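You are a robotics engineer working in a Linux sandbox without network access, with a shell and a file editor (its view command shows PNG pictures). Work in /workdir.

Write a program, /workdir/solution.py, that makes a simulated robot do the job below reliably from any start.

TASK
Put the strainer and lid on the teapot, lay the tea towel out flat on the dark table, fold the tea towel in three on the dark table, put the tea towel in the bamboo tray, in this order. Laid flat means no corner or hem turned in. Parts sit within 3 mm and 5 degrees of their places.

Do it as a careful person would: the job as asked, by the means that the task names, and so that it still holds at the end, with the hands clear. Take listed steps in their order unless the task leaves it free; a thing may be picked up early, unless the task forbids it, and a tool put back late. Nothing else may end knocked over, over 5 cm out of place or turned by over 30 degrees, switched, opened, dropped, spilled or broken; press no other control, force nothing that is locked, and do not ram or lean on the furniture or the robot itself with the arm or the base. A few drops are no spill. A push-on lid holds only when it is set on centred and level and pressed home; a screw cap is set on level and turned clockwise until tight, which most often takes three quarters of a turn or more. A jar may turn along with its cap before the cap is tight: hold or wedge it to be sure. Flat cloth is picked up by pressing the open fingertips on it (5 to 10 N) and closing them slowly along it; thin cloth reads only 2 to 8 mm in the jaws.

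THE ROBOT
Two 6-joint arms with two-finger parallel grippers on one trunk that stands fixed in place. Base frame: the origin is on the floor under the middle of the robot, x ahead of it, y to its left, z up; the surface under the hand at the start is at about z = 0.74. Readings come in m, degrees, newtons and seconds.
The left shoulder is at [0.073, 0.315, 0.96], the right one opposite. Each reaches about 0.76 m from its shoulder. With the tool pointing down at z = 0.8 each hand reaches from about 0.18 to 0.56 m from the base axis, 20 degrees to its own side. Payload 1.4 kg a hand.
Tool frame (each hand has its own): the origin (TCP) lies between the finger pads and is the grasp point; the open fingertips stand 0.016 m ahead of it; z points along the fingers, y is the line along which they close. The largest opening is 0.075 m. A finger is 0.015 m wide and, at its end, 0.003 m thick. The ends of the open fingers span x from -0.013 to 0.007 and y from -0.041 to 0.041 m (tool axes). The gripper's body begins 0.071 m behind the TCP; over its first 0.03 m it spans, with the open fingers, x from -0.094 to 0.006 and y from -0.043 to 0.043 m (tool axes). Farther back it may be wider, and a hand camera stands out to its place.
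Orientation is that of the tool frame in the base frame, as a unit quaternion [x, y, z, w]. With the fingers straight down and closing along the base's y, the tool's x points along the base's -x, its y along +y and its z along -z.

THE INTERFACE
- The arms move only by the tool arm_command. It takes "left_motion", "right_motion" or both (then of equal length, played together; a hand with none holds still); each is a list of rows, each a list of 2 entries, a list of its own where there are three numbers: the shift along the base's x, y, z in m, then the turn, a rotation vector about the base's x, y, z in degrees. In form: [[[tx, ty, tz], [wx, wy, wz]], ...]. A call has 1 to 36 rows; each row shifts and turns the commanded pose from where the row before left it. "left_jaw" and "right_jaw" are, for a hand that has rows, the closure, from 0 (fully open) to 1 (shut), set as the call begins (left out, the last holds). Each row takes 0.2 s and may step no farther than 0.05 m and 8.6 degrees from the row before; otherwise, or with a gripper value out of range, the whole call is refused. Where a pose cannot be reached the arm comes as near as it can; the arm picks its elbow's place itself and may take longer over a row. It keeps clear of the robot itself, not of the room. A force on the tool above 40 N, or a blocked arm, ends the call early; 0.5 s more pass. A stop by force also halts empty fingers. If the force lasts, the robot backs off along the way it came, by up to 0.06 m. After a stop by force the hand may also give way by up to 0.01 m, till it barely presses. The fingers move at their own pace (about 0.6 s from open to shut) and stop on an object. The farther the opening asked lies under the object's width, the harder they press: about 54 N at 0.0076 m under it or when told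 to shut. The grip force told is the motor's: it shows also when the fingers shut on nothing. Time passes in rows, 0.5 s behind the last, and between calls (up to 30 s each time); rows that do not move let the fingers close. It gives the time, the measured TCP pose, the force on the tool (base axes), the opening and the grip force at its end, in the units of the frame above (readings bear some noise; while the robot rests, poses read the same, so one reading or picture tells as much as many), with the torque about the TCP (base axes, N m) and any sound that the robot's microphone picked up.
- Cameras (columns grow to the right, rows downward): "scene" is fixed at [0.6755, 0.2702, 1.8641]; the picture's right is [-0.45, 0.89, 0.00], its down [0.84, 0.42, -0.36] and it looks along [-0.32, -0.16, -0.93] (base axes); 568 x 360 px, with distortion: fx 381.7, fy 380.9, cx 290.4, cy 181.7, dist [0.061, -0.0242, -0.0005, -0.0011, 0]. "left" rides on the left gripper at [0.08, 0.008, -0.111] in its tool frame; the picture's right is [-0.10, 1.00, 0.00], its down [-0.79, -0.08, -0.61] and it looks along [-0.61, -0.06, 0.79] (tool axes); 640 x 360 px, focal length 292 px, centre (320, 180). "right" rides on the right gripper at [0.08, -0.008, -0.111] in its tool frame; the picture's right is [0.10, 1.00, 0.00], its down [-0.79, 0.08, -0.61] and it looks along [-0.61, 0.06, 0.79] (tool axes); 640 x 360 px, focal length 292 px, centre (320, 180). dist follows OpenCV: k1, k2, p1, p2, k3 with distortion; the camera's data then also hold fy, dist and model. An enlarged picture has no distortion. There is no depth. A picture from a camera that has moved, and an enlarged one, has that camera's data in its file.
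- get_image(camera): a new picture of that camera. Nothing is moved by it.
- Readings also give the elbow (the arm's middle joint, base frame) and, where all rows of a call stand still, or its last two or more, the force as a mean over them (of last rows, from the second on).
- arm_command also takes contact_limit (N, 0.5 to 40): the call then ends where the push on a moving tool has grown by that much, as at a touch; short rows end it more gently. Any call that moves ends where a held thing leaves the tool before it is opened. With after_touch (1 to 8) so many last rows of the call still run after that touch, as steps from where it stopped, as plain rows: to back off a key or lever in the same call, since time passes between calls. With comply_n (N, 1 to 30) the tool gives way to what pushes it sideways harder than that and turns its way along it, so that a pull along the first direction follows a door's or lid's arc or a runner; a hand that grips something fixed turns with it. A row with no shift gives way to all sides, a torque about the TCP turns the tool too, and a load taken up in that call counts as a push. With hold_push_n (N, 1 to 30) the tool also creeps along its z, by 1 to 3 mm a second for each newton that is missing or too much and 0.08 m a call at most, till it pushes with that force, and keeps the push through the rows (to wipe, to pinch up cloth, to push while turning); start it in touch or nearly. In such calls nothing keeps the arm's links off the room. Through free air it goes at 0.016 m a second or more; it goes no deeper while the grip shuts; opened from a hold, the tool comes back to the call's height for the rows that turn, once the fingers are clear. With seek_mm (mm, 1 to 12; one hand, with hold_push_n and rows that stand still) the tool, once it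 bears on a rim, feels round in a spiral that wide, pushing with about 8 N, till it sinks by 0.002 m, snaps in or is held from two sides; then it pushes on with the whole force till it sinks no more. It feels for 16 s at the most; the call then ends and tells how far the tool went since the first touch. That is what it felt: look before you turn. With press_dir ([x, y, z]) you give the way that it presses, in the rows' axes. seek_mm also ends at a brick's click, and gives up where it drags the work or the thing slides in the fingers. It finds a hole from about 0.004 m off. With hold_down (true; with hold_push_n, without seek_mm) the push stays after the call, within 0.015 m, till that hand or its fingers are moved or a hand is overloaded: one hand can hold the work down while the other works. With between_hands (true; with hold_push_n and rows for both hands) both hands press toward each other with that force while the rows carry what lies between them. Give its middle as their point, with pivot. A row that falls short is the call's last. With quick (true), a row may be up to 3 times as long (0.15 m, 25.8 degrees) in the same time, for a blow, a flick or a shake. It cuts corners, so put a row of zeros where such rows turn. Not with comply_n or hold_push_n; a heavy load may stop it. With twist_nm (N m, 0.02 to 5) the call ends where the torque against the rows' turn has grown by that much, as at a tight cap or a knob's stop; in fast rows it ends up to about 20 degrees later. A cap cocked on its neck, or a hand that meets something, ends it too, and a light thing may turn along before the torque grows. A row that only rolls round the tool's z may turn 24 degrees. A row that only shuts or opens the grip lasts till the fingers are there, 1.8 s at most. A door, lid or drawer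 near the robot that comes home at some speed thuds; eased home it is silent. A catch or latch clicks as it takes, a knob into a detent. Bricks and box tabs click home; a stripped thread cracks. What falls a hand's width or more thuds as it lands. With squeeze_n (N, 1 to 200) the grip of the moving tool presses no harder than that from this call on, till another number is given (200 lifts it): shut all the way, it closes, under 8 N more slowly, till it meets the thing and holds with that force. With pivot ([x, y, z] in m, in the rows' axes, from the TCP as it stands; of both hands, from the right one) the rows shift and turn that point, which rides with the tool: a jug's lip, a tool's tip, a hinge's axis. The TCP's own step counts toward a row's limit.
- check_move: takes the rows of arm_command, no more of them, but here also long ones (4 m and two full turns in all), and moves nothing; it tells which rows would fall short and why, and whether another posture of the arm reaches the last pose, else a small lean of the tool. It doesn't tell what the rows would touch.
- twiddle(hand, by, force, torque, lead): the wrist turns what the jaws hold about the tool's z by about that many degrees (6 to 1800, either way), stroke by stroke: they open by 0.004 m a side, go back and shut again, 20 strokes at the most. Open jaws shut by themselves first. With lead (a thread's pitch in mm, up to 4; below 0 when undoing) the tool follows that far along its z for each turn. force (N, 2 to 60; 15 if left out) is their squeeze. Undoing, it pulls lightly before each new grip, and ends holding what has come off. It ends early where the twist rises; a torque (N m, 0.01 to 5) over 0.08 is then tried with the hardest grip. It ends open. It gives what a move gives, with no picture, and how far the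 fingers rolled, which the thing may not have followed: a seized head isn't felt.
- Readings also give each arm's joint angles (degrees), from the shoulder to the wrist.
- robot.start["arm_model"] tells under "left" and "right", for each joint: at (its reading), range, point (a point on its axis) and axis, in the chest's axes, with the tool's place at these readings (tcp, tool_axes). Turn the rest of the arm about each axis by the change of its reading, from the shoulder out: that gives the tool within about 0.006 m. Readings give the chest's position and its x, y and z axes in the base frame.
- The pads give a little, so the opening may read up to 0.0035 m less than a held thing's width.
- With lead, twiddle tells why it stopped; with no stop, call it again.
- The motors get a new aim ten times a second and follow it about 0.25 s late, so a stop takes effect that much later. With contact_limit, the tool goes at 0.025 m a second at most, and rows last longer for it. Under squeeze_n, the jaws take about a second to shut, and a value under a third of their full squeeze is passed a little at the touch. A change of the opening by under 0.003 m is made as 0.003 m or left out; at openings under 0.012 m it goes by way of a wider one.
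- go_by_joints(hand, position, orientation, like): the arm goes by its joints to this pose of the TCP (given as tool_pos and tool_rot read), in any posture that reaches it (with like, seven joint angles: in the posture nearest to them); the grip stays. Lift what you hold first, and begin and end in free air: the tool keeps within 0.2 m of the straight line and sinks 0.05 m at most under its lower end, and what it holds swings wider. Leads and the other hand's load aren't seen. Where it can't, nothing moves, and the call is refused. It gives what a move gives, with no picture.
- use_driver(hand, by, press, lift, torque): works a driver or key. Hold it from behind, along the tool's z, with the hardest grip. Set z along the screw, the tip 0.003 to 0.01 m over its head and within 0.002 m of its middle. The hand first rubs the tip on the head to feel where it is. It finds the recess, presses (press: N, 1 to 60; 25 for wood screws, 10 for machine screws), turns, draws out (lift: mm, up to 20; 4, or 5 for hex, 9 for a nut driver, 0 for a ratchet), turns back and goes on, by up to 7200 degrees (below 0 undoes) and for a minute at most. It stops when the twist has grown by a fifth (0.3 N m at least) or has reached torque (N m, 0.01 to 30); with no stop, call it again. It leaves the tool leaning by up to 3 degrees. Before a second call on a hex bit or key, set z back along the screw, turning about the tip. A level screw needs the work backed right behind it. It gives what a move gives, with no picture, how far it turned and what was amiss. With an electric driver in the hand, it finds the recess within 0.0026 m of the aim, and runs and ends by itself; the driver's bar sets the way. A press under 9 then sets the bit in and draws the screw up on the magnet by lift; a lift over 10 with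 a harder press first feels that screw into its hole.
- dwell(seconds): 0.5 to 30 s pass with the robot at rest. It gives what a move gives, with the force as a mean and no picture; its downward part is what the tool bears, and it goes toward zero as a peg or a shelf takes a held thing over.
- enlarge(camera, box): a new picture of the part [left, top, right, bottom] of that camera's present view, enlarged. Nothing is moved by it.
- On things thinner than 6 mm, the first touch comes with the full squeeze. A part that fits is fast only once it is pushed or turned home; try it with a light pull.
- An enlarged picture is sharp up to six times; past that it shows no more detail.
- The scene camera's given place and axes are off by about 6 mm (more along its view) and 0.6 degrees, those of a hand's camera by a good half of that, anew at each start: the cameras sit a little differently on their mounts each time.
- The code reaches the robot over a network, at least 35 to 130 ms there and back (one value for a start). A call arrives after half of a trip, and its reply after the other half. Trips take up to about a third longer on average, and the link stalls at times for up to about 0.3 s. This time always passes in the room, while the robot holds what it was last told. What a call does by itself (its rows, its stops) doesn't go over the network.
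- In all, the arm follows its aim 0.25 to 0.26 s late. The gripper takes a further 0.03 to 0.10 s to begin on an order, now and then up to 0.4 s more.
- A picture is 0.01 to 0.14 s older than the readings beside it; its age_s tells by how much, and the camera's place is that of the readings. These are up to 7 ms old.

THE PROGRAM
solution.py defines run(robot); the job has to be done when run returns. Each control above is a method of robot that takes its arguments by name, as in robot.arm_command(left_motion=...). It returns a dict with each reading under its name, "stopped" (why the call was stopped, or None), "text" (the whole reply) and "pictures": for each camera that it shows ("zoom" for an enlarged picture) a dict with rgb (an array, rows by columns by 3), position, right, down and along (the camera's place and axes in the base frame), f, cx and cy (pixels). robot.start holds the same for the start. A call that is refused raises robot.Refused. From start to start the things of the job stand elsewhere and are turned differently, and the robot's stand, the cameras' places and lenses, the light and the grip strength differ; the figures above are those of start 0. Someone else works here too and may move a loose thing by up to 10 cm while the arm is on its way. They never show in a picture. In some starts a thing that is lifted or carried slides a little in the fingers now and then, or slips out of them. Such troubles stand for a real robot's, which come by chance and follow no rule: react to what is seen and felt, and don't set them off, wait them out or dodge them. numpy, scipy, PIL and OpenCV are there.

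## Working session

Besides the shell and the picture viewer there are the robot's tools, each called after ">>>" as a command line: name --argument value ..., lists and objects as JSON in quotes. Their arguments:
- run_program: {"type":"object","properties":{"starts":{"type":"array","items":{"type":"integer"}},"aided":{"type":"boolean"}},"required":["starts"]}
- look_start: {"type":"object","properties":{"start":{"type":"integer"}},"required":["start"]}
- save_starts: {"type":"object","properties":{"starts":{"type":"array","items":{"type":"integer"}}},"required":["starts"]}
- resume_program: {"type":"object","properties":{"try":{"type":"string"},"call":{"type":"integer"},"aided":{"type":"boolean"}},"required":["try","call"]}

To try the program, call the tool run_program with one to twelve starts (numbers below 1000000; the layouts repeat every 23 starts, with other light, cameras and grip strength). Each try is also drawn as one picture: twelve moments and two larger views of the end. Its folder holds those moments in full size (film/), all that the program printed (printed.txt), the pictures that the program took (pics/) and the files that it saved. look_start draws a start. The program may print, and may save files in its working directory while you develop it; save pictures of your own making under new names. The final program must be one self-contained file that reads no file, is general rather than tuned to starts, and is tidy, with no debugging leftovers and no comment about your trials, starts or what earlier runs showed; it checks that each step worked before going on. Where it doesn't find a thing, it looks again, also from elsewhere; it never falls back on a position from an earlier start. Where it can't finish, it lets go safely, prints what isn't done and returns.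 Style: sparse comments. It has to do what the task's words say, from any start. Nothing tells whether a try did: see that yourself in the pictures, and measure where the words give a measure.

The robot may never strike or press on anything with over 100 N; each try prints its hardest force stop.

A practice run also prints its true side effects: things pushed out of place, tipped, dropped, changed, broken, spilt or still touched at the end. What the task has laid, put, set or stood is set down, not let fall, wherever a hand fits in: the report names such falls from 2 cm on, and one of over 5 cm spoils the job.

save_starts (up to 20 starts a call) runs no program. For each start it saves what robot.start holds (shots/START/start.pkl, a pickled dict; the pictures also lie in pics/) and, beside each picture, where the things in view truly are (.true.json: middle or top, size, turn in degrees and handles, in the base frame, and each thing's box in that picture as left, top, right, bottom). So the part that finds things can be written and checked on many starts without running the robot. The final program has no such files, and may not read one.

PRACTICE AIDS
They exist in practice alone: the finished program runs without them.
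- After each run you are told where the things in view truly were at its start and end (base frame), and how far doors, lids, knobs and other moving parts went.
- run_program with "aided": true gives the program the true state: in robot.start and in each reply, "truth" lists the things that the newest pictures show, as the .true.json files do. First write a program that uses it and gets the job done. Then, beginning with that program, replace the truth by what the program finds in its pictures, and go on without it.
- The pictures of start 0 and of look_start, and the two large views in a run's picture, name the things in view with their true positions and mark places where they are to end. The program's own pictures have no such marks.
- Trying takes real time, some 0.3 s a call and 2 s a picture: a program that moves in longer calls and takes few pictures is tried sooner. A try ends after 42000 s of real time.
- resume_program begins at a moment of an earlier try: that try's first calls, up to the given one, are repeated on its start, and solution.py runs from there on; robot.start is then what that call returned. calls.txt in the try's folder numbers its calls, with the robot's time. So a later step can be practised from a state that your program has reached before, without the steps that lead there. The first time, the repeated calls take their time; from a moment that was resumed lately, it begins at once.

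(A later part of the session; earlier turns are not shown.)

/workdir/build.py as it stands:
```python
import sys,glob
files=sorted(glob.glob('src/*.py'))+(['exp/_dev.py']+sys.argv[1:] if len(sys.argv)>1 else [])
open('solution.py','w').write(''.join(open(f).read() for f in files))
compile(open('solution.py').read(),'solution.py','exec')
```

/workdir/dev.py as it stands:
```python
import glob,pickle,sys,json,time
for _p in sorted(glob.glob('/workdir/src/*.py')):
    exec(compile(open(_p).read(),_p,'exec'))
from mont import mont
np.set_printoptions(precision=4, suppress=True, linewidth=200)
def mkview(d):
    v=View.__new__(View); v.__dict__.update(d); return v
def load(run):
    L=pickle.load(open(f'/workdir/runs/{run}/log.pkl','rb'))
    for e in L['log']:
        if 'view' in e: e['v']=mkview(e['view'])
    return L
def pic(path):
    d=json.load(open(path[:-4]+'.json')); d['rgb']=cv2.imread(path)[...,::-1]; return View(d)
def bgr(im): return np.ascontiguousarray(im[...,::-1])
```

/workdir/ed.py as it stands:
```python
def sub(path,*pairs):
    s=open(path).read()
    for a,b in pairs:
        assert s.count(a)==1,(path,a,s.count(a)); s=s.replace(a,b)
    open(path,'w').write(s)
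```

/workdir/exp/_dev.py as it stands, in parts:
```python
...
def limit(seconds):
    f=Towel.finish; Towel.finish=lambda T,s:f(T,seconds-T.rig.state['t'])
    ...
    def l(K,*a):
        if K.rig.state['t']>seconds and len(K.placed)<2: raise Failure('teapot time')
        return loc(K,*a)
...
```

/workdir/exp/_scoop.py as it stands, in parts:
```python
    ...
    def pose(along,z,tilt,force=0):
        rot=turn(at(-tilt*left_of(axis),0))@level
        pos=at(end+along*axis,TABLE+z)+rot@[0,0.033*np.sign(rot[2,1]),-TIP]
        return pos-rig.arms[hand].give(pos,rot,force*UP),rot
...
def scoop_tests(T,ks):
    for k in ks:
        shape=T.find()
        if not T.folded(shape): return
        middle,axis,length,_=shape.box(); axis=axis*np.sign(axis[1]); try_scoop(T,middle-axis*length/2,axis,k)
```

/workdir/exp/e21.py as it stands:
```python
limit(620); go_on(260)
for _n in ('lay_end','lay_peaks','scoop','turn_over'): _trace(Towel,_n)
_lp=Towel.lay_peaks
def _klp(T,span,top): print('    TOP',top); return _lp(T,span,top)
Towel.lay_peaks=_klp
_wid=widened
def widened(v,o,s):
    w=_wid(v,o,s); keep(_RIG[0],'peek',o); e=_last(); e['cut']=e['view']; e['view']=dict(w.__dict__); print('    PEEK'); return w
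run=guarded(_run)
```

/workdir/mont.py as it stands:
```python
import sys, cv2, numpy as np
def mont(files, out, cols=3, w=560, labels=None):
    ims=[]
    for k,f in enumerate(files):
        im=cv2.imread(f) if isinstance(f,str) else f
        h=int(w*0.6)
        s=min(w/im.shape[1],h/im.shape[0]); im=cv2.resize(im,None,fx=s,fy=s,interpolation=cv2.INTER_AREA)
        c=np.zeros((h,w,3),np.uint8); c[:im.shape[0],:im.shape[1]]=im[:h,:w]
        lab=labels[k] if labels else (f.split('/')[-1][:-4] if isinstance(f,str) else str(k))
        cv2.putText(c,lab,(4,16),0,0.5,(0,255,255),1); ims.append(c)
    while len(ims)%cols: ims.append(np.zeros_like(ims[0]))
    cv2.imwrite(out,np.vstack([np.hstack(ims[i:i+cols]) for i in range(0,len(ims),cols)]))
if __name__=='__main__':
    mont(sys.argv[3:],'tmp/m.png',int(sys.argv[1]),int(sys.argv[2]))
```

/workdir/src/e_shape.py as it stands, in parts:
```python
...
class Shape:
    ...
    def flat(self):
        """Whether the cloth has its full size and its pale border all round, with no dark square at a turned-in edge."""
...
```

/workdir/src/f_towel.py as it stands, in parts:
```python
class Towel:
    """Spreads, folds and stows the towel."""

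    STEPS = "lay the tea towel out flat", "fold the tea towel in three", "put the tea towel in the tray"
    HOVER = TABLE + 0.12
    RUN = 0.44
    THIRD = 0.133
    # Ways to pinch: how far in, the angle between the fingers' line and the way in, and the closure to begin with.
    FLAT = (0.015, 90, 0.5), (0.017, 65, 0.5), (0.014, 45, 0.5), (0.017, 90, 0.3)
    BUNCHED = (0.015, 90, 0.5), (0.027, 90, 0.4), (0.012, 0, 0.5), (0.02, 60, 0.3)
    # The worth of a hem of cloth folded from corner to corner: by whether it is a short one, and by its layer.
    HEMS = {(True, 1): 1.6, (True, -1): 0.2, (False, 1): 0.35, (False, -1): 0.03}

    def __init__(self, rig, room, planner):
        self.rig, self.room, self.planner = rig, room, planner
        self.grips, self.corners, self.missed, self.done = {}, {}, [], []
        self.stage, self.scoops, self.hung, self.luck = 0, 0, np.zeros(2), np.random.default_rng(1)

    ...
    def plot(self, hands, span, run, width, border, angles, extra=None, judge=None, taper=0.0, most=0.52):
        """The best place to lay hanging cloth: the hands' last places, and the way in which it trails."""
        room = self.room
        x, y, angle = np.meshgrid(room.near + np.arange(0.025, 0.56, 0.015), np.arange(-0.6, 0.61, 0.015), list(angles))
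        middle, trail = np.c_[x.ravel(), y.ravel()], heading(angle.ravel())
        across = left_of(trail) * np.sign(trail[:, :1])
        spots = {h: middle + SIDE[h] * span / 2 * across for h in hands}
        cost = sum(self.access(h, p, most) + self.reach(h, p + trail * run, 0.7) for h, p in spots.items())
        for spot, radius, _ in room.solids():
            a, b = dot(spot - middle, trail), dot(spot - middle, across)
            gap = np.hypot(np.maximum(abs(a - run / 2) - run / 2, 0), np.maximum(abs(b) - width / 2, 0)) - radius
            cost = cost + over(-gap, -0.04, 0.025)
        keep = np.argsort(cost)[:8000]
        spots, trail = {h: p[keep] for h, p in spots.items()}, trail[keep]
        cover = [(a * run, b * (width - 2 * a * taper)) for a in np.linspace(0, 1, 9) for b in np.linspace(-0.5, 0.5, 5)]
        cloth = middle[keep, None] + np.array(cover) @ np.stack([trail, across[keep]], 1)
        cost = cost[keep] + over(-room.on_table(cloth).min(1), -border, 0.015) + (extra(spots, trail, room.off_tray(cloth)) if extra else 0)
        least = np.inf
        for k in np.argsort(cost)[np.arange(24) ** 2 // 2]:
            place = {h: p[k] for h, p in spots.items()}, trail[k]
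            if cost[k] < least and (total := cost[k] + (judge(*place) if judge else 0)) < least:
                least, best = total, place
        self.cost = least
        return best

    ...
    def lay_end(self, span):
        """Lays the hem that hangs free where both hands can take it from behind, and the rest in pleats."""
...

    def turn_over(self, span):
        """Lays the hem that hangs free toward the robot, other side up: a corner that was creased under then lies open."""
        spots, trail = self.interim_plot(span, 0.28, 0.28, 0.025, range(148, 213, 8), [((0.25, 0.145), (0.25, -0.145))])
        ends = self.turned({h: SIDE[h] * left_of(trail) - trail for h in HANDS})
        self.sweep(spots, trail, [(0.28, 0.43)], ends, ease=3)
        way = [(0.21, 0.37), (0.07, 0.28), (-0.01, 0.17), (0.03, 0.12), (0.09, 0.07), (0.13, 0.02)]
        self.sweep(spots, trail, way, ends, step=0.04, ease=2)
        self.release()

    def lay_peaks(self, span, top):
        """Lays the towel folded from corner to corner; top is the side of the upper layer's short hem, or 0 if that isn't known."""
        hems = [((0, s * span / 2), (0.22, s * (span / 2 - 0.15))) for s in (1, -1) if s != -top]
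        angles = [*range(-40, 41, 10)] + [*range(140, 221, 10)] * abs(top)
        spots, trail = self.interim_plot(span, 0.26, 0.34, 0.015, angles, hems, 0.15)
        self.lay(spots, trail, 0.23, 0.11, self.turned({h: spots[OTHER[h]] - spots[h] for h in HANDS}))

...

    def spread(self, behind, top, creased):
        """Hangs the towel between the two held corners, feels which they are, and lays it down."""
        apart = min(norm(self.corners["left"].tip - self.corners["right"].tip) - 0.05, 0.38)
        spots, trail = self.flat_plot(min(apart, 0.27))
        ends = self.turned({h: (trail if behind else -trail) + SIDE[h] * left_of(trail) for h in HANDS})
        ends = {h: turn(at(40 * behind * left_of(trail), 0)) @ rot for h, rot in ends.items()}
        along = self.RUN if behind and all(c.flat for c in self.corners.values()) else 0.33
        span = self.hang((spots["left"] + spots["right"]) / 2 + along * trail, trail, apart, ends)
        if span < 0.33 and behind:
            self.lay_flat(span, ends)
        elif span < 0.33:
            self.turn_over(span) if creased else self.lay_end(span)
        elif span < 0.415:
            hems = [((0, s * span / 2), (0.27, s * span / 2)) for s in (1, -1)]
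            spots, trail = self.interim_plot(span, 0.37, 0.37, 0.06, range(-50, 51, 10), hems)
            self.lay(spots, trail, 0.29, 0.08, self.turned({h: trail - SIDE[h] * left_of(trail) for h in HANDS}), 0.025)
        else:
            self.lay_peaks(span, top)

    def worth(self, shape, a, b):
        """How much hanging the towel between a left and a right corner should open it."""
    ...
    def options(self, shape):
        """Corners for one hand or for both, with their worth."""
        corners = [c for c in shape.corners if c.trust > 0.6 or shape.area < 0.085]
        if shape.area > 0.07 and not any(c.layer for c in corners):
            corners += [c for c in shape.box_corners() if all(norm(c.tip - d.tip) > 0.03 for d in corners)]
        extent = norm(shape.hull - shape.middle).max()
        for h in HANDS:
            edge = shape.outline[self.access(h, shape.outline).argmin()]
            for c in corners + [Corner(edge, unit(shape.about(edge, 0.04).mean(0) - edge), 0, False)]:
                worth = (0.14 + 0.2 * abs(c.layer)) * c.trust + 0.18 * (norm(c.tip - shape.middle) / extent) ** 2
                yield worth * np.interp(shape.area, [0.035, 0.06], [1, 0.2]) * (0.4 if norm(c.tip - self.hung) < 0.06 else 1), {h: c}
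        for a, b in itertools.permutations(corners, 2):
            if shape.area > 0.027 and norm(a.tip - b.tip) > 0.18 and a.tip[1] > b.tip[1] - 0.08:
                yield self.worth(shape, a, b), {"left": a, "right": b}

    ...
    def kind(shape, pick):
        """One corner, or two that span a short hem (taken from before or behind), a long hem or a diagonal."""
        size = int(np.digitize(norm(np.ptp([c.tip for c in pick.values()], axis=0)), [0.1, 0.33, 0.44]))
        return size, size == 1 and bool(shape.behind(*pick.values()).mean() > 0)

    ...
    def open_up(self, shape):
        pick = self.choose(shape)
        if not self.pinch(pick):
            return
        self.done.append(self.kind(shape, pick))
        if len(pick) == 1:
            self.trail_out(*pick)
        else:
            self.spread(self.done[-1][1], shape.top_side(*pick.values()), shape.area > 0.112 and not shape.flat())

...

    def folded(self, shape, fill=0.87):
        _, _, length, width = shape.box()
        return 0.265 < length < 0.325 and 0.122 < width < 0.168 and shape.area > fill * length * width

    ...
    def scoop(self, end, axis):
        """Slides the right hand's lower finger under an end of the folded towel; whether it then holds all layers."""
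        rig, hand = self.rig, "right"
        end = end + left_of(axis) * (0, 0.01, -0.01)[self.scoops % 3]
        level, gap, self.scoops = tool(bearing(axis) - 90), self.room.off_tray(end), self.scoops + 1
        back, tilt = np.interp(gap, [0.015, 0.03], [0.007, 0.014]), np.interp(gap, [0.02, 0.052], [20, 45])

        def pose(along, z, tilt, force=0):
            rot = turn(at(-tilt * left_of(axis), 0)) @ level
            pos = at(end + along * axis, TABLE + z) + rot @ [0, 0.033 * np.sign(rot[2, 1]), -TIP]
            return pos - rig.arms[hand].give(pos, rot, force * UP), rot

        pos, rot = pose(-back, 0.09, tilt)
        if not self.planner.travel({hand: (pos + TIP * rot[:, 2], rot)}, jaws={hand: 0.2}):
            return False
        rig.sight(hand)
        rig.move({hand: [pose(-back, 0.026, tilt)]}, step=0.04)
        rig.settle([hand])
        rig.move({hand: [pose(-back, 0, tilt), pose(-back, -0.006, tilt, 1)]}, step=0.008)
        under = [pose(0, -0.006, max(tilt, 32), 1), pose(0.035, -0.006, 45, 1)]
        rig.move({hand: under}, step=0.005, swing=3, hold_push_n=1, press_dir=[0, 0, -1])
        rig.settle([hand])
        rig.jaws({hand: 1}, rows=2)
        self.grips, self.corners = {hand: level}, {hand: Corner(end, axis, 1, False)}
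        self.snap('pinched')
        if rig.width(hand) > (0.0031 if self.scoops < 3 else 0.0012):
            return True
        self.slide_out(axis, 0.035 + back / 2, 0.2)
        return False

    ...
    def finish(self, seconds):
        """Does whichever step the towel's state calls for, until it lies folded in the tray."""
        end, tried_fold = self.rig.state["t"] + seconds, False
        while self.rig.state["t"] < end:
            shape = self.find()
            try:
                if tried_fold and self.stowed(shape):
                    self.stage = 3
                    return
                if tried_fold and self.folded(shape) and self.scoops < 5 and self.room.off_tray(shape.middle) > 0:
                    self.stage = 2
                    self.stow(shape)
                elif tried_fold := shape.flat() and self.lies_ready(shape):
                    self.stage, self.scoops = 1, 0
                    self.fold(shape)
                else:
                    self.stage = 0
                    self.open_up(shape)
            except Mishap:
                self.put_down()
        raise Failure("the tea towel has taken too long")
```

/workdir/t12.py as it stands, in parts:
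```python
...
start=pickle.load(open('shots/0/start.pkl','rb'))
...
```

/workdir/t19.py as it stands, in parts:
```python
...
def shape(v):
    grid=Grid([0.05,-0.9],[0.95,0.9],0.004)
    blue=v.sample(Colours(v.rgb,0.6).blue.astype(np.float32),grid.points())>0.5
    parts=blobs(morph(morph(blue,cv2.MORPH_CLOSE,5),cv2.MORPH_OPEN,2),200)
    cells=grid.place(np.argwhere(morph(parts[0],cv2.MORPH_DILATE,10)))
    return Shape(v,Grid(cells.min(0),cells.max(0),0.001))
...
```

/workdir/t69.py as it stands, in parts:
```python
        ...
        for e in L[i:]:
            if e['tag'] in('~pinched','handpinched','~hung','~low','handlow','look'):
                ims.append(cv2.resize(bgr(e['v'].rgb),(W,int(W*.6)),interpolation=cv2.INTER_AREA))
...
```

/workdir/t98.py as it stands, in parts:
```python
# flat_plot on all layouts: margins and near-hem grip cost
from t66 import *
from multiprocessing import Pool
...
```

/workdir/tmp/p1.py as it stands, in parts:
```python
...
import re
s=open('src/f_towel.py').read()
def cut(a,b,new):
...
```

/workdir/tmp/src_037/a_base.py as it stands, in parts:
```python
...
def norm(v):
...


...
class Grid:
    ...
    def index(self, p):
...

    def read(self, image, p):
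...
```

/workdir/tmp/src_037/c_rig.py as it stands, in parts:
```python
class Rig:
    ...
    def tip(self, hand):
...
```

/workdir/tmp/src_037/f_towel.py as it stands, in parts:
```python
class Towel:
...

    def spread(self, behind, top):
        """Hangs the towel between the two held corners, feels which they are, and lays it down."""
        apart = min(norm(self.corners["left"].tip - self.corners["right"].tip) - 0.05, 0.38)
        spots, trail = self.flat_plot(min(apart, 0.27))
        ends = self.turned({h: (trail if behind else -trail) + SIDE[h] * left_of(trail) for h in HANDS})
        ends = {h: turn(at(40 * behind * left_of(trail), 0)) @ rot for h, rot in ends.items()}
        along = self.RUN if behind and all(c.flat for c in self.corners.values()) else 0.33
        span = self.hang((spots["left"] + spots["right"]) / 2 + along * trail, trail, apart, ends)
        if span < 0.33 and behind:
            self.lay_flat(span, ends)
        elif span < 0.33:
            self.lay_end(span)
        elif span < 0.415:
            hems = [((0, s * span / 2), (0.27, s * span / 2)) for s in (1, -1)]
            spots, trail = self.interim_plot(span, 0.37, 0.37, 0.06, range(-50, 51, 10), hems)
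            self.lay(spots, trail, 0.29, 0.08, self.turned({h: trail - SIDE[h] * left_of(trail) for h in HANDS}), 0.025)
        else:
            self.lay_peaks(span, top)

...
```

```bash
cd /workdir && cp -r src tmp/src_042 && python3 - <<'EOF'
import re
from ed import sub
p='src/f_towel.py'
s=open(p).read()
a=s.index('    def turn_over(self, span):'); b=s.index('    def lay_peaks(self')
open(p,'w').write(s[:a]+s[b:])
sub(p,
("def spread(self, behind, top, creased):","def spread(self, behind, top):"),
("self.turn_over(span) if creased else self.lay_end(span)","self.lay_end(span)"),
(", shape.area > 0.112 and not shape.flat())",")"),
("        self.cost = least\n",""),
("self.stage, self.scoops, self.hung, self.luck = 0, 0, np.zeros(2), np.random.default_rng(1)",
 "self.stage = self.scoops = self.flaws = 0\n        self.hung, self.luck = np.zeros(2), np.random.default_rng(1)"),
("""            if shape.area > 0.027 and norm(a.tip - b.tip) > 0.18 and a.tip[1] > b.tip[1] - 0.08:""",
 """            if shape.area > 0.027 and norm(a.tip - b.tip) > 0.18 and a.tip[1] > b.tip[1] - 0.08 and not afresh:"""),
("""        \"\"\"Corners for one hand or for both, with their worth.\"\"\"
""","""        \"\"\"Corners for one hand or for both, with their worth; a flaw that outlasts a second lay calls for a fresh start.\"\"\"
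        afresh = shape.area > self.OPEN and self.flaws % 2
"""),
("""        self.done.append(self.kind(shape, pick))
""","""        self.done.append(self.kind(shape, pick))
        self.flaws += shape.area > self.OPEN
"""),
("    THIRD = 0.133\n","    THIRD = 0.133\n    OPEN = 0.112\n"),
("pose(-back, -0.006, tilt, 1)]}, step=0.008)","pose(-back, -0.006, tilt, 2)]}, step=0.008)"),
("under = [pose(0, -0.006, max(tilt, 32), 1), pose(0.035, -0.006, 45, 1)]","under = [pose(0, -0.006, max(tilt, 32), 2), pose(0.035, -0.006, 45, 2)]"),
("hold_push_n=1, press_dir","hold_push_n=2.5, press_dir"),
("(0.0031 if self.scoops < 3 else 0.0012)","(0.0031 if self.scoops < 5 else 0.0012)"),
("if tried_fold and self.folded(shape) and self.scoops < 5 and","if tried_fold and self.folded(shape, 0.82 if self.scoops else 0.87) and self.scoops < 6 and"),
("def folded(self, shape, fill=0.87):","def folded(self, shape, fill):"),
("self.stage, self.scoops = 1, 0","self.stage, self.scoops, self.flaws = 1, 0, 0"),
)
s=open('exp/e21.py').read().replace(",'turn_over'","").replace('limit(620)','limit(1300)')
open('exp/e26.py','w').write(s)
EOF
sed -i 's/T.folded(shape)/T.folded(shape,.82)/' exp/_scoop.py; grep -n "cost" t98.py | head -3; cat t34.py; python3 build.py exp/e26.py
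```

```text
1:# flat_plot on all layouts: margins and near-hem grip cost
9:    return f"{n:2} near {room.near:.3f} cost {T.cost:4.1f} mid {m.round(2)} ang {bearing(-t):3.0f} far {room.far-pts[:,0].max():.3f} nearx {pts[:,0].min():.3f} tray {room.off_tray(pts).min():.3f} pot {room.off_things(pts).min():.3f} grip {T.strain(pick):.1f} acc {max(T.access(h,c.tip-.012*t) for h,c in pick.items()):.1f} z {T.headroom(s,t)[1]} fit {T.fit(s,t,T.RUN,.425):.1f} {dt:.1f}s"
# dry run of the whole program with faked fits and logged towel views
from t12 import *
import os
src=open('solution.py').read().replace("with open('log.txt','a') as f: _b.print(*a,**k,file=f)","_b.print(*a,**k)").replace("'log.pkl'","'tmp/log.pkl'").replace("'moves.txt'","'tmp/moves.txt'")
g={}; exec(compile(src,'solution.py','exec'),g)
st=pickle.load(open(f'shots/{sys.argv[1]}/start.pkl','rb')); start.update(st); start['stopped']=None; start['text']=''; start.pop('truth',0)
class F2(Fake):
    class Refused(Exception): pass
    def arm_command(s,**a):
        import io,contextlib
        o=io.StringIO()
        with contextlib.redirect_stdout(o): r=Fake.arm_command(s,**a)
        for l in o.getvalue().splitlines():
            if float(l.split()[-1])<2: print('   !!',l)
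        for h in HANDS:
            if h+'_jaw' in a: r[h+'_gripper_width']=max(.075*(1-a[h+'_jaw']),.008); r[h+'_gripper_force']=50
        r['t']=r['t']+.2*len(a.get('left_motion') or a['right_motion'])+.6
        return r
f=F2(); f.arms={h:Arm(start['arm_model'][h],np.array(start['chest position'])) for h in HANDS}
g['Rig'].learn=lambda *a,**k:None
def ff(s,v,m,a=UP,*b,**k):
    if s in(g['POT'],g['FLANGE'],g['BELLY'],g['LID'],g['STRAINER']): return g['Fit'](1,m,a)
g['Round'].find=ff
g['Round'].poses=lambda s,v,gs,*a:[g['Fit'](1,*gs[np.random.randint(len(gs))*int(os.environ.get('FALL',0))])]
g['Round'].cover=lambda s,v,f:np.ones(v.rgb.shape[:2],bool)
if os.environ.get('FALL'): g['Room'].parts=property(lambda s:{},lambda s,v:None)
g['Teapot'].holds=lambda s,p:True; g['Rig'].width=lambda s,h:.008 if np.random.rand()<.8 or sys._getframe(1).f_code.co_name!='pinch' else 0
if len(sys.argv)>2: g['Teapot'].place=lambda s,p:s.room.lift(p.name)
pic_=g['Rig'].picture
def pc(rig,c,b=None):
    l=dict(rig.latest); v=pic_(rig,c,b); rig.latest=l; return v
g['Rig'].picture=pc
seq=[('010_start9',i) for i in (0,2,4,6,8,11)]+[('011_start9',i) for i in (17,24)]+[('015_start9',1),('015_start9',9),('015_start9',15),('016_start9',6),('016_start9',13)]
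if len(sys.argv)>2:
    seq=[('011_start9',24),('015_start9',1),('016_start9',6),('016_start9',13),('016_start9',13)]
    g['Shape'].flat=lambda s:s.area>.12; g['Towel'].lies_ready=lambda T,s:True; g['Towel'].folded=lambda T,s,*a:s.area<.045; g['Towel'].stowed=lambda T,s:len(seq)<2
def look(T):
    r,i=seq.pop(0); v=load(r)['log'][i]['v']; t=time.time(); s=g['Shape'](v,Grid([.15,-.65],[.85,.35],.001)); fl=s.faults()
    print('LOOK',r,i,round(s.area,3),np.round(s.box()[2:],3),fl and len(fl),T.folded(s),T.stowed(s),'cpu',round(time.process_time())); g['_LOG'].append(dict(tag='look')); return s
g['Towel'].look=look
g['run'](f)
```

```bash
cd /workdir && sed -i 's/fl=s.faults()/fl=s.flat()/; s/fl and len(fl),T.folded(s)/fl,T.folded(s,.87)/' t34.py && (timeout 500 python3 t34.py 3 2>&1 | grep -v "^ *find\|SHUT\|poses" | cut -c1-170 | tail -32; timeout 300 python3 t34.py 3 x 2>&1 | grep -v "^ *find\|SHUT\|poses" | cut -c1-150 | tail -12)
```

```text
   choose -> {'r': (array([ 0.57, -0.43]), 0.42, False)} t 313.59999999999974
   !! right 11 [ 0.549 -0.429  0.876] [ 0.17 -0.02 -0.98] margin 1.4
   lay -> None t 331.99999999999994
   trail_out -> None t 331.99999999999994
LOOK 016_start9 6 0.031 [0.312 0.104] False False False cpu 30
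   choose -> {'r': (array([ 0.31, -0.13]), 0.26, False)} t 334.2
   lay -> None t 352.4000000000002
   trail_out -> None t 352.4000000000002
LOOK 016_start9 13 0.043 [0.334 0.183] False False False cpu 30
   choose -> {'r': (array([ 0.31, -0.39]), 0.71, True)} t 356.4000000000002
   lay -> None t 374.8000000000004
   trail_out -> None t 374.8000000000004
Traceback (most recent call last):
  File "solution.py", line 2144, in run
    try: f(robot)
         ~^^^^^^^
  File "solution.py", line 2018, in run
    towel.finish(1800)
    ~~~~~~~~~~~~^^^^^^
  File "solution.py", line 2149, in <lambda>
    f=Towel.finish; Towel.finish=lambda T,s:f(T,seconds-T.rig.state['t'])
                                            ~^^^^^^^^^^^^^^^^^^^^^^^^^^^^
  File "solution.py", line 1981, in finish
    shape = self.find()
  File "solution.py", line 1496, in find
    if shape := self.look():
                ~~~~~~~~~^^
  File "/workdir/t34.py", line 38, in look
    r,i=seq.pop(0); v=load(r)['log'][i]['v']; t=time.time(); s=g['Shape'](v,Grid([.15,-.65],[.85,.35],.001)); fl=s.flat()
        ~~~~~~~^^^
IndexError: pop from empty list

     {'lid': array([0.2928, 0.0997, 0.775 ])} [0.5164 0.1448]
   locate MISHAP t 58.000000000000036
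   !! left 4 [0.171 0.642 0.986] [-0.  0. -1.] margin 1.4
   !! right 4 [ 0.171 -0.642  0.986] [ 0. -0. -1.] margin 1.4
   survey -> None t 59.400000000000034
     {'lid': array([0.2928, 0.0997, 0.775 ])} [0.5164 0.1448]
   locate MISHAP t 59.400000000000034
   survey -> None t 61.80000000000003
     {'lid': array([0.2928, 0.0997, 0.775 ])} [0.5164 0.1448]
   locate MISHAP t 61.80000000000003
   still_closed -> False t 61.80000000000003
Done: the teapot is closed and the folded tea towel lies in the tray.
```

```bash
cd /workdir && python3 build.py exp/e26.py
```

```text
(no output)
```

>>> run_program --starts '[369,371,372,375,376,379,380,383,385,388,389,390]' --aided true

```text
start 369: the program ran to its end; ended at 473 s after 281 calls; force stops 0; side effects: none; picture: runs/043_start369/film.png
truly, at the start (base frame, m): teapot middle [0.631, 0.135, 0.778], turned -13.0 degrees; tea strainer middle [0.478, 0.173, 0.77], turned -76.0 degrees; teapot lid middle [0.316, 0.149, 0.757], turned -171.0 degrees; tea towel middle [0.547, -0.109, 0.762], its own corners [[0.523, 0.007, 0.741], [0.498, -0.094, 0.741], [0.626, -0.219, 0.741], [0.519, -0.168, 0.767]], 17% lying open; dark table top [0.535, -0.1, 0.74], turned -90.0 degrees; towel tray top [0.46, -0.46, 0.746], turned -90.0 degrees
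truly, at the end (base frame, m): teapot middle [0.631, 0.135, 0.778], turned -13.0 degrees; tea strainer middle [0.632, 0.134, 0.796], turned -63.0 degrees; teapot lid middle [0.631, 0.134, 0.836], turned -124.0 degrees; tea towel middle [0.449, -0.433, 0.753], its own corners [[0.536, -0.492, 0.747], [0.309, -0.477, 0.763], [0.307, -0.356, 0.747], [0.598, -0.386, 0.756]], 32% lying open; dark table top [0.535, -0.1, 0.74], turned -90.0 degrees; towel tray top [0.458, -0.46, 0.746], turned -90.0 degrees; bamboo tray middle [0.458, -0.46, 0.751], turned -90.0 degrees

start 371: the program ran to its end; ended at 545 s after 296 calls; force stops 0; side effects: none; picture: runs/043_start371/film.png
truly, at the start (base frame, m): teapot middle [0.515, 0.146, 0.778], turned 26.0 degrees; tea strainer middle [0.33, 0.282, 0.77], turned -81.0 degrees; teapot lid middle [0.29, 0.1, 0.757], turned -6.0 degrees; tea towel middle [0.441, -0.167, 0.76], its own corners [[0.389, -0.057, 0.741], [0.378, -0.156, 0.741], [0.543, -0.269, 0.741], [0.427, -0.234, 0.755]], 18% lying open; dark table top [0.485, -0.1, 0.74], turned -90.0 degrees; towel tray top [0.41, -0.46, 0.746], turned -90.0 degrees; bamboo tray middle [0.41, -0.46, 0.751], turned -90.0 degrees
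truly, at the end (base frame, m): teapot middle [0.515, 0.146, 0.778], turned 26.0 degrees; tea strainer middle [0.516, 0.146, 0.796], turned -112.0 degrees; teapot lid middle [0.515, 0.146, 0.836], turned 14.0 degrees; tea towel middle [0.398, -0.429, 0.751], its own corners [[0.548, -0.49, 0.75], [0.252, -0.476, 0.75], [0.268, -0.352, 0.768], [0.537, -0.412, 0.754]], 35% lying open; dark table top [0.485, -0.1, 0.74], turned -90.0 degrees; towel tray top [0.41, -0.46, 0.746], turned -90.0 degrees; bamboo tray middle [0.41, -0.46, 0.751], turned -90.0 degrees

start 372: the program ran to its end; ended at 1335 s after 726 calls; force stops 1, the hardest at 40 N; side effects: none; picture: runs/043_start372/film.png
truly, at the start (base frame, m): teapot middle [0.627, 0.152, 0.778], turned -147.0 degrees; tea strainer middle [0.264, 0.21, 0.77], turned -7.0 degrees; teapot lid middle [0.257, 0.449, 0.757], turned 89.0 degrees; tea towel middle [0.482, -0.056, 0.765], its own corners [[0.423, 0.042, 0.741], [0.407, -0.034, 0.741], [0.576, -0.152, 0.741], [0.44, -0.115, 0.756]], 18% lying open; dark table top [0.485, 0.0, 0.74], turned -90.0 degrees; towel tray top [0.41, -0.36, 0.746], turned -90.0 degrees; bamboo tray middle [0.41, -0.36, 0.751], turned -90.0 degrees
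truly, at the end (base frame, m): teapot middle [0.627, 0.152, 0.778], turned -147.0 degrees; teapot lid middle [0.627, 0.151, 0.836], turned 4.0 degrees; tea towel middle [0.353, -0.191, 0.752], its own corners [[0.268, 0.045, 0.747], [0.415, -0.129, 0.747], [0.281, -0.422, 0.764], [0.491, -0.266, 0.774]], 45% lying open; dark table top [0.485, 0.0, 0.74], turned -90.0 degrees; towel tray top [0.41, -0.36, 0.746], turned -90.0 degrees; bamboo tray middle [0.41, -0.36, 0.751], turned -90.0 degrees

start 375: the program ran to its end; ended at 492 s after 297 calls; force stops 0; side effects: none; picture: runs/043_start375/film.png
truly, at the start (base frame, m): teapot middle [0.58, 0.322, 0.778], turned -98.0 degrees; tea strainer middle [0.404, 0.474, 0.77], turned 50.0 degrees; teapot lid middle [0.349, 0.188, 0.757], turned 42.0 degrees; tea towel middle [0.478, -0.124, 0.762], its own corners [[0.418, -0.014, 0.741], [0.454, -0.118, 0.741], [0.582, -0.204, 0.741], [0.447, -0.163, 0.783]], 20% lying open; dark table top [0.585, -0.05, 0.74], turned -90.0 degrees; towel tray top [0.51, -0.41, 0.746], turned -90.0 degrees
truly, at the end (base frame, m): teapot middle [0.58, 0.322, 0.778], turned -98.0 degrees; tea strainer middle [0.58, 0.322, 0.796], turned 19.0 degrees; teapot lid middle [0.579, 0.321, 0.836], turned 67.0 degrees; tea towel middle [0.502, -0.398, 0.751], its own corners [[0.364, -0.465, 0.751], [0.654, -0.452, 0.748], [0.65, -0.353, 0.758], [0.359, -0.354, 0.764]], 35% lying open; dark table top [0.585, -0.05, 0.74], turned -90.0 degrees; towel tray top [0.51, -0.41, 0.746], turned -90.0 degrees; bamboo tray middle [0.51, -0.41, 0.751], turned -90.0 degrees

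start 376: the program ran to its end; ended at 506 s after 318 calls; force stops 0; side effects: none; picture: runs/043_start376/film.png
truly, at the start (base frame, m): teapot middle [0.55, 0.224, 0.778], turned -118.0 degrees; tea strainer middle [0.384, 0.435, 0.77], turned -103.0 degrees; teapot lid middle [0.408, 0.158, 0.757], turned -26.0 degrees; tea towel middle [0.519, -0.047, 0.759], its own corners [[0.516, 0.071, 0.741], [0.477, -0.016, 0.741], [0.574, -0.187, 0.741], [0.536, -0.057, 0.785]], 19% lying open; dark table top [0.585, 0.0, 0.74], turned -90.0 degrees; towel tray top [0.51, -0.36, 0.746], turned -90.0 degrees
truly, at the end (base frame, m): teapot middle [0.55, 0.224, 0.778], turned -118.0 degrees; tea strainer middle [0.549, 0.223, 0.796], turned -139.0 degrees; teapot lid middle [0.549, 0.223, 0.836], turned -15.0 degrees; tea towel middle [0.513, -0.358, 0.756], its own corners [[0.643, -0.441, 0.748], [0.351, -0.428, 0.747], [0.413, -0.286, 0.767], [0.646, -0.324, 0.769]], 34% lying open; dark table top [0.585, 0.0, 0.74], turned -90.0 degrees; towel tray top [0.51, -0.36, 0.746], turned -90.0 degrees; bamboo tray middle [0.51, -0.36, 0.751], turned -90.0 degrees

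start 379: the program ran to its end; ended at 239 s after 167 calls; force stops 0; side effects: none; picture: runs/043_start379/film.png
truly, at the start (base frame, m): teapot middle [0.397, 0.25, 0.778], turned 3.0 degrees; tea strainer middle [0.293, 0.459, 0.77], turned -3.0 degrees; teapot lid middle [0.384, 0.39, 0.757], turned -17.0 degrees; tea towel middle [0.471, 0.049, 0.76], its own corners [[0.47, 0.169, 0.741], [0.424, 0.092, 0.741], [0.519, -0.093, 0.741], [0.471, 0.025, 0.784]], 18% lying open; dark table top [0.535, 0.05, 0.74], turned -90.0 degrees; towel tray top [0.46, -0.31, 0.746], turned -90.0 degrees; bamboo tray middle [0.46, -0.31, 0.751], turned -90.0 degrees
truly, at the end (base frame, m): teapot middle [0.397, 0.25, 0.778], turned 3.0 degrees; tea strainer middle [0.397, 0.251, 0.796], turned -51.0 degrees; teapot lid middle [0.397, 0.25, 0.836], turned -42.0 degrees; tea towel middle [0.448, -0.298, 0.751], its own corners [[0.602, -0.349, 0.757], [0.311, -0.365, 0.747], [0.302, -0.246, 0.758], [0.596, -0.257, 0.752]], 35% lying open; dark table top [0.535, 0.05, 0.74], turned -90.0 degrees; towel tray top [0.46, -0.31, 0.746], turned -90.0 degrees; bamboo tray middle [0.46, -0.31, 0.751], turned -90.0 degrees

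start 380: the program ran to its end; ended at 1336 s after 674 calls; force stops 1, the hardest at 40 N; side effects: none; picture: runs/043_start380/film.png
truly, at the start (base frame, m): teapot middle [0.49, 0.407, 0.778], turned 12.0 degrees; tea strainer middle [0.342, 0.326, 0.77], turned -11.0 degrees; teapot lid middle [0.372, 0.233, 0.757], turned -165.0 degrees; tea towel middle [0.615, 0.039, 0.761], its own corners [[0.574, 0.143, 0.741], [0.556, 0.051, 0.741], [0.708, -0.053, 0.743], [0.584, -0.029, 0.764]], 19% lying open; dark table top [0.585, 0.05, 0.74], turned -90.0 degrees; towel tray top [0.51, -0.31, 0.746], turned -90.0 degrees; bamboo tray middle [0.51, -0.31, 0.751], turned -90.0 degrees
truly, at the end (base frame, m): teapot middle [0.49, 0.407, 0.778], turned 12.0 degrees; teapot lid middle [0.491, 0.407, 0.836], turned -155.0 degrees; tea towel middle [0.534, 0.017, 0.742], its own corners [[0.734, 0.173, 0.741], [0.745, -0.112, 0.751], [0.337, -0.144, 0.741], [0.323, 0.147, 0.746]], 98% lying open; dark table top [0.585, 0.05, 0.74], turned -90.0 degrees; bamboo tray middle [0.527, -0.304, 0.751], turned -88.0 degrees

start 383: the program ran to its end; ended at 675 s after 376 calls; force stops 0; side effects: none; picture: runs/043_start383/film.png
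truly, at the start (base frame, m): teapot middle [0.602, 0.08, 0.778], turned -109.0 degrees; tea strainer middle [0.311, 0.132, 0.77], turned 75.0 degrees; teapot lid middle [0.32, 0.002, 0.757], turned -153.0 degrees; tea towel middle [0.434, -0.233, 0.76], its own corners [[0.439, -0.114, 0.741], [0.392, -0.198, 0.741], [0.461, -0.378, 0.741], [0.444, -0.258, 0.781]], 18% lying open; dark table top [0.535, -0.15, 0.74], turned -90.0 degrees; towel tray top [0.46, -0.51, 0.746], turned -90.0 degrees; bamboo tray middle [0.46, -0.51, 0.751], turned -90.0 degrees
truly, at the end (base frame, m): teapot middle [0.602, 0.08, 0.778], turned -109.0 degrees; tea strainer middle [0.601, 0.079, 0.796], turned 101.0 degrees; teapot lid middle [0.602, 0.079, 0.836], turned -122.0 degrees; tea towel middle [0.465, -0.48, 0.751], its own corners [[0.329, -0.533, 0.747], [0.593, -0.549, 0.747], [0.609, -0.418, 0.761], [0.316, -0.421, 0.759]], 34% lying open; dark table top [0.535, -0.15, 0.74], turned -90.0 degrees; towel tray top [0.46, -0.51, 0.746], turned -90.0 degrees; bamboo tray middle [0.46, -0.51, 0.751], turned -90.0 degrees

start 385: the program ran to its end; ended at 859 s after 487 calls; force stops 0; side effects: none; picture: runs/043_start385/film.png
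truly, at the start (base frame, m): teapot middle [0.545, 0.22, 0.778], turned -47.0 degrees; tea strainer middle [0.376, 0.296, 0.77], turned 120.0 degrees; teapot lid middle [0.362, 0.073, 0.757], turned -111.0 degrees; tea towel middle [0.465, -0.115, 0.76], its own corners [[0.465, -0.004, 0.741], [0.42, -0.078, 0.741], [0.516, -0.252, 0.741], [0.501, -0.137, 0.785]], 18% lying open; dark table top [0.585, -0.1, 0.74], turned -90.0 degrees; towel tray top [0.51, -0.46, 0.746], turned -90.0 degrees; bamboo tray middle [0.51, -0.46, 0.751], turned -90.0 degrees
truly, at the end (base frame, m): teapot middle [0.545, 0.22, 0.778], turned -47.0 degrees; tea strainer middle [0.545, 0.22, 0.796], turned 111.0 degrees; teapot lid middle [0.546, 0.22, 0.836], turned -81.0 degrees; tea towel middle [0.499, -0.445, 0.753], its own corners [[0.626, -0.383, 0.77], [0.385, -0.4, 0.75], [0.369, -0.46, 0.747], [0.653, -0.478, 0.747]], 32% lying open; dark table top [0.585, -0.1, 0.74], turned -90.0 degrees; towel tray top [0.512, -0.461, 0.746], turned -90.0 degrees; bamboo tray middle [0.512, -0.461, 0.751], turned -90.0 degrees

start 388: the program ran to its end; ended at 830 s after 488 calls; force stops 1, the hardest at 40 N; side effects: towel tray was pushed out of place; picture: runs/043_start388/film.png
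truly, at the start (base frame, m): teapot middle [0.388, 0.026, 0.778], turned 160.0 degrees; tea strainer middle [0.521, 0.212, 0.77], turned -148.0 degrees; teapot lid middle [0.302, 0.284, 0.757], turned -72.0 degrees; tea towel middle [0.383, -0.236, 0.763], its own corners [[0.35, -0.123, 0.741], [0.316, -0.198, 0.741], [0.47, -0.331, 0.741], [0.35, -0.278, 0.768]], 18% lying open; dark table top [0.485, -0.15, 0.74], turned -90.0 degrees; towel tray top [0.41, -0.51, 0.746], turned -90.0 degrees; bamboo tray middle [0.41, -0.51, 0.751], turned -90.0 degrees
truly, at the end (base frame, m): teapot middle [0.373, -0.012, 0.778], turned 169.0 degrees; tea strainer middle [0.372, -0.012, 0.796], turned -161.0 degrees; teapot lid middle [0.371, -0.013, 0.836], turned -88.0 degrees; tea towel middle [0.408, -0.337, 0.751], its own corners [[0.571, -0.369, 0.747], [0.282, -0.432, 0.747], [0.256, -0.3, 0.759], [0.545, -0.263, 0.75]], 35% lying open; dark table top [0.485, -0.15, 0.74], turned -90.0 degrees; towel tray top [0.406, -0.35, 0.746], turned -75.0 degrees; bamboo tray middle [0.406, -0.35, 0.751], turned -75.0 degrees

start 389: the program ran to its end; ended at 639 s after 362 calls; force stops 1, the hardest at 40 N; side effects: none; picture: runs/043_start389/film.png
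truly, at the start (base frame, m): teapot middle [0.468, 0.095, 0.778], turned -16.0 degrees; tea strainer middle [0.414, 0.454, 0.77], turned 95.0 degrees; teapot lid middle [0.401, 0.255, 0.757], turned 0.0 degrees; tea towel middle [0.509, -0.153, 0.761], its own corners [[0.428, -0.064, 0.741], [0.457, -0.166, 0.741], [0.625, -0.223, 0.741], [0.499, -0.21, 0.789]], 21% lying open; dark table top [0.585, -0.1, 0.74], turned -90.0 degrees; towel tray top [0.51, -0.46, 0.746], turned -90.0 degrees
truly, at the end (base frame, m): teapot middle [0.468, 0.095, 0.778], turned -16.0 degrees; tea strainer middle [0.468, 0.094, 0.796], turned 46.0 degrees; teapot lid middle [0.468, 0.093, 0.836], turned 15.0 degrees; tea towel middle [0.496, -0.441, 0.75], its own corners [[0.356, -0.379, 0.762], [0.646, -0.386, 0.757], [0.647, -0.491, 0.747], [0.355, -0.503, 0.748]], 34% lying open; dark table top [0.585, -0.1, 0.74], turned -90.0 degrees; towel tray top [0.511, -0.46, 0.746], turned -90.0 degrees; bamboo tray middle [0.511, -0.46, 0.751], turned -90.0 degrees

start 390: the program ran to its end; ended at 570 s after 344 calls; force stops 0; side effects: none; picture: runs/043_start390/film.png
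truly, at the start (base frame, m): teapot middle [0.569, 0.305, 0.778], turned -54.0 degrees; tea strainer middle [0.362, 0.346, 0.77], turned -140.0 degrees; teapot lid middle [0.373, 0.251, 0.757], turned -64.0 degrees; tea towel middle [0.517, -0.042, 0.76], its own corners [[0.442, 0.056, 0.741], [0.454, -0.038, 0.741], [0.624, -0.133, 0.741], [0.526, -0.094, 0.771]], 19% lying open; dark table top [0.585, -0.05, 0.74], turned -90.0 degrees; towel tray top [0.51, -0.41, 0.746], turned -90.0 degrees
truly, at the end (base frame, m): teapot middle [0.569, 0.305, 0.778], turned -54.0 degrees; tea strainer middle [0.57, 0.304, 0.796], turned -150.0 degrees; teapot lid middle [0.57, 0.304, 0.836], turned -54.0 degrees; tea towel middle [0.515, -0.406, 0.75], its own corners [[0.384, -0.338, 0.759], [0.67, -0.37, 0.753], [0.657, -0.483, 0.747], [0.396, -0.419, 0.747]], 35% lying open; dark table top [0.585, -0.05, 0.74], turned -90.0 degrees; towel tray top [0.51, -0.41, 0.746], turned -90.0 degrees; bamboo tray middle [0.51, -0.41, 0.751], turned -90.0 degrees
```

```bash
cd /workdir; python3 t100.py 043; grep -h "real=" runs/043_start372/log.txt | tail -1; grep -l Traceback runs/043*/log.txt; grep STOP runs/043*/moves.txt | grep -v "held thing" | cut -c1-330
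```

```text
369 20 t 41 S [2]29 t 43 t 47 D 80 A [6]119F FOLD 45 S 65 A [9]121F FOLD [10]41 sSTOW [11]38 - | t 472 DONE
371 [0]22 t 38 D 55 A [3]118 S 55 A [5]121 t 58 D 72 A [8]120 S 66 A [10]123F FOLD [11]42 sSTOW [12]42 - | t 543 DONE
372 21 t 42 D 64 A [3]118F FOLD [4]41 xSTOW [5]41 xSTOW [6]40 xSTOW [7]38 xSTOW [8]38 sSTOW 43 t 50 D 60 S 63 A [13]121F FOLD [14]40 sSTOW 45 t 54 L 94 D 69 A 105 S 55 S 54 t 49 D 67 A 95 t 53 D 58 L 77 D 64 S 60 A [30]118n S 58 D 53 D 60 A?t! 44 D!! | t 1301 
375 [0]23 t 53 D 75 t 56 t 55 D 69 t 55 t 59 D 71 S 70 A [10]123F FOLD [11]44 xSTOW [12]44 sSTOW [13]43 - | t 486 DONE
376 [0]22 t 44 D 54 D 55 A [4]118 S 63 A [6]124F FOLD?! 52 A [8]125F FOLD?! [9]42 xSTOW [10]42 xSTOW [11]41 xSTOW [12]42 xSTOW [13]41 sSTOW [14]41 - | t 504 DONE
379 [0]22 t 42 D 70 A [3]121F FOLD [4]45 sSTOW [5]44 - | t 238 DONE
380 [0]23 t 37 D 86 D 66 L 45 L 54 D 63 - 58 - 60 L 77 S 35 L 33 t 43 D 65 D 68 A [15]114 S 65 S 63 A [18]114 t 66 D 69 D 71 S 52 S 56 D 62 A [25]120 S 66 A [27]123 t 59 D 63 A [30]117 S 70 A!! | t 1300 
383 [0]22 t 51 D 70 L [3]122Fn D 75 - 72 A [6]114 t 48 D 73 - 73 A [10]122 S 61 S 63 A [13]124F FOLD [14]41 sSTOW [15]43 - | t 673 DONE
385 [0]21 t 40 D 72 t 77 D 70 L 87 D 66 S 69 S 67 A [9]121 S 59 D 62 D 68 S 54 t 46 L 90 D 70 S 67 A [18]122F FOLD [19]42 xSTOW [20]41 xSTOW [21]42 xSTOW [22]41 xSTOW [23]40 sSTOW [24]40 - | t 858 DONE
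388 [0]21 t 44 D 71 A [3]116F FOLD [4]42 xSTOW [5]42 xSTOW [6]41 xSTOW [7]37 xSTOW [8]37 xSTOW [9]36 xSTOW 31 t 36 D 54 t 42 - 42 D 66 A 106 S 60 S 62 A [19]120Fn S 61 A [21]120F FOLD [22]44 sSTOW [23]42 - | t 829 DONE
389 [0]25 t 39 D 58 A 103 S 59 - 64 S 57 t 49 D 75 D 61 D 66 S 62 A [12]121F FOLD [13]40 xSTOW [14]40 sSTOW [15]43 - | t 638 DONE
390 [0]23 t 55 D 65 L 84 t 38 D 57 A [6]118 S 67 S 65 A [9]121F FOLD [10]42 xSTOW [11]41 xSTOW [12]42 xSTOW [13]42 xSTOW [14]41 sSTOW [15]42 - | t 568 DONE
LOOK 34 t=1301 real=2857 call=712 area=0.044 box=[0.499 0.15 ] flat=False 
runs/043_start372/moves.txt:236 t=350 n=11 | r tip=[ 0.417 -0.145  0.761] lag=[ -9.  19. -10.] z=[ 0.1  0.7 -0.7] F=[ 2. -0.  0.] w=60.1/0 STOP stopped in row 11 (right hand): the force on the tool passed its limit at 40 N (the readings are from after the stop); the commanded pose is now the measured one
runs/043_start380/moves.txt:218 t=370 n=2 | l tip=[ 0.359 -0.118  0.746] lag=[ -3.  18. -36.] z=[-0.3 -0.5 -0.9] F=[2. 0. 8.] w=4.8/0 | r tip=[ 0.569 -0.243  0.75 ] lag=[-12.  -3. -33.] z=[ 0.2  0.3 -0.9] F=[ 3. -0. 10.] w=0.0/0 STOP stopped in row 1 (right hand): the force on the tool passed its limit at 40 N (the readings are 
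runs/043_start388/moves.txt:469 t=808 n=11 | r tip=[0.396 0.129 0.765] lag=[ -9. -13. -18.] z=[ 0.1  0.7 -0.7] F=[ 0.  0. -0.] w=59.8/0 STOP stopped in row 10 (right hand): the force on the tool passed its limit at 40 N (the readings are from after the stop); the commanded pose is now the measured one
runs/043_start389/moves.txt:278 t=498 n=2 | l tip=[ 0.516 -0.055  0.742] lag=[-17.  17. -39.] z=[ 0.3 -0.3 -0.9] F=[ 4. -3. 10.] w=2.2/23 | r tip=[ 0.361 -0.215  0.741] lag=[-15.  -5. -17.] z=[ 0.4  0.1 -0.9] F=[-4. -1. 22.] w=1.7/54 STOP stopped in row 1 (right hand): the force on the tool passed its limit at 40 N (the readings
```

```bash
cd /workdir && cat t97.py | head -30; for d in runs/043_start*; do echo -n "${d: -3}: "; grep -B1 "^\[pinched\]" $d/log.txt | grep SHUT | sed 's/ *SHUT right //; s/lean=//; s/ open=[0-9]*//; s/(.*//; s/z=0\.//' | tr '\n' '|'; echo; done
```

```text
# folds and stows: held view, folded, stowed
from dev import *
import glob
W=200; ims=[]
def top(e,r,tag):
    v=e['v']; c=v.point(np.array(v.rgb.shape[1::-1])/2,TABLE)[:2]; G=Grid(c-r,c+r,2*r/W); im=cv2.resize(np.ascontiguousarray(bgr(v.sample(v.rgb,G.points(0.743)))[::-1,::-1]),(W,W)); cv2.putText(im,tag,(3,12),0,0.45,(0,255,255),1); return im
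for run in sorted(sum((glob.glob(f'runs/{r}_start*') for r in sys.argv[1:]),[])):
    L=[e for e in load(run[5:])['log'] if e['tag'] in('look','held')]
    for i,e in enumerate(L):
        if e['tag']=='held' and i+1<len(L):
            j=i+1
            while j<len(L) and 'stow' in L[j].get('did',''): j+=1
            ims+=[top(e,.26,run[5:]),top(L[i+1],.18,'x%d'%(j-i-1)),top(L[j],.2,'') if i+1<j<len(L) else np.zeros((W,W,3),np.uint8)]
N=9; cv2.imwrite('tmp/m.png',np.vstack([np.hstack((ims[i:i+N]+[0*ims[0]]*N)[:N]) for i in range(0,len(ims),N)]))
369:     SHUT r 761 F=9 42 w=3.2 |
371:     SHUT r 759 F=8 43 w=8.8 |
372:     SHUT r 759 F=5 44 w=2.3 |    SHUT r 759 F=5 44 w=3.1 |    SHUT r 759 F=5 44 w=2.7 |    SHUT r 759 F=8 43 w=2.3 |    SHUT r 761 F=0 44 w=2.0 |    SHUT r 760 F=2 45 w=9.4 |
375:     SHUT r 761 F=6 44 w=2.9 |    SHUT r 760 F=7 43 w=3.2 |
376:     SHUT r 761 F=8 43 w=1.3 |    SHUT r 761 F=7 43 w=0.0 |    SHUT r 762 F=6 44 w=1.7 |    SHUT r 761 F=6 44 w=1.9 |    SHUT r 762 F=3 44 w=2.5 |
379:     SHUT r 761 F=5 44 w=4.2 |
380: 
383:     SHUT r 763 F=8 43 w=4.4 |
385:     SHUT r 762 F=8 43 w=2.1 |    SHUT r 763 F=4 44 w=1.6 |    SHUT r 763 F=6 44 w=0.0 |    SHUT r 762 F=7 44 w=3.1 |    SHUT r 762 F=8 44 w=3.9 |
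388:     SHUT r 759 F=7 40 w=2.4 |    SHUT r 761 F=7 43 w=2.2 |    SHUT r 767 F=5 44 w=0.0 |    SHUT r 766 F=6 43 w=0.0 |    SHUT r 767 F=5 44 w=0.0 |    SHUT r 766 F=4 44 w=0.0 |    SHUT r 763 F=3 44 w=4.6 |
389:     SHUT r 758 F=6 42 w=2.9 |    SHUT r 758 F=8 42 w=4.3 |
390:     SHUT r 760 F=8 43 w=2.6 |    SHUT r 760 F=7 43 w=2.3 |    SHUT r 761 F=6 43 w=2.9 |    SHUT r 761 F=3 43 w=3.1 |    SHUT r 761 F=4 43 w=2.9 |
```

```bash
cd /workdir && python3 t97.py 043 && cp tmp/m.png tmp/m1.png && cat > t101.py <<'EOF'
# hand pictures of scoops
from dev import *
import glob
ims=[]
for run in sorted(sum((glob.glob(f'runs/{r}_start*') for r in sys.argv[1].split(',')),[])):
    if len(sys.argv)>2 and run.split('start')[1] not in sys.argv[2:]: continue
    ws=[l.split('w=')[-1].strip() for l in open(run+'/log.txt') if l.startswith('[pinched]')]
    L=[e for e in load(run[5:])['log'] if e['tag']=='handpinched']
    for e,w in zip(L,ws):
        im=cv2.resize(np.ascontiguousarray(bgr(e['v'].rgb)),(320,180),interpolation=cv2.INTER_AREA); cv2.putText(im,run[-3:]+' '+w,(3,14),0,0.55,(0,255,255),2); ims.append(im)
N=6; cv2.imwrite('tmp/m.png',np.vstack([np.hstack((ims[i:i+N]+[0*ims[0]]*N)[:N]) for i in range(0,len(ims),N)]))
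EOF
python3 t101.py 043
```

```text
(no output)
```

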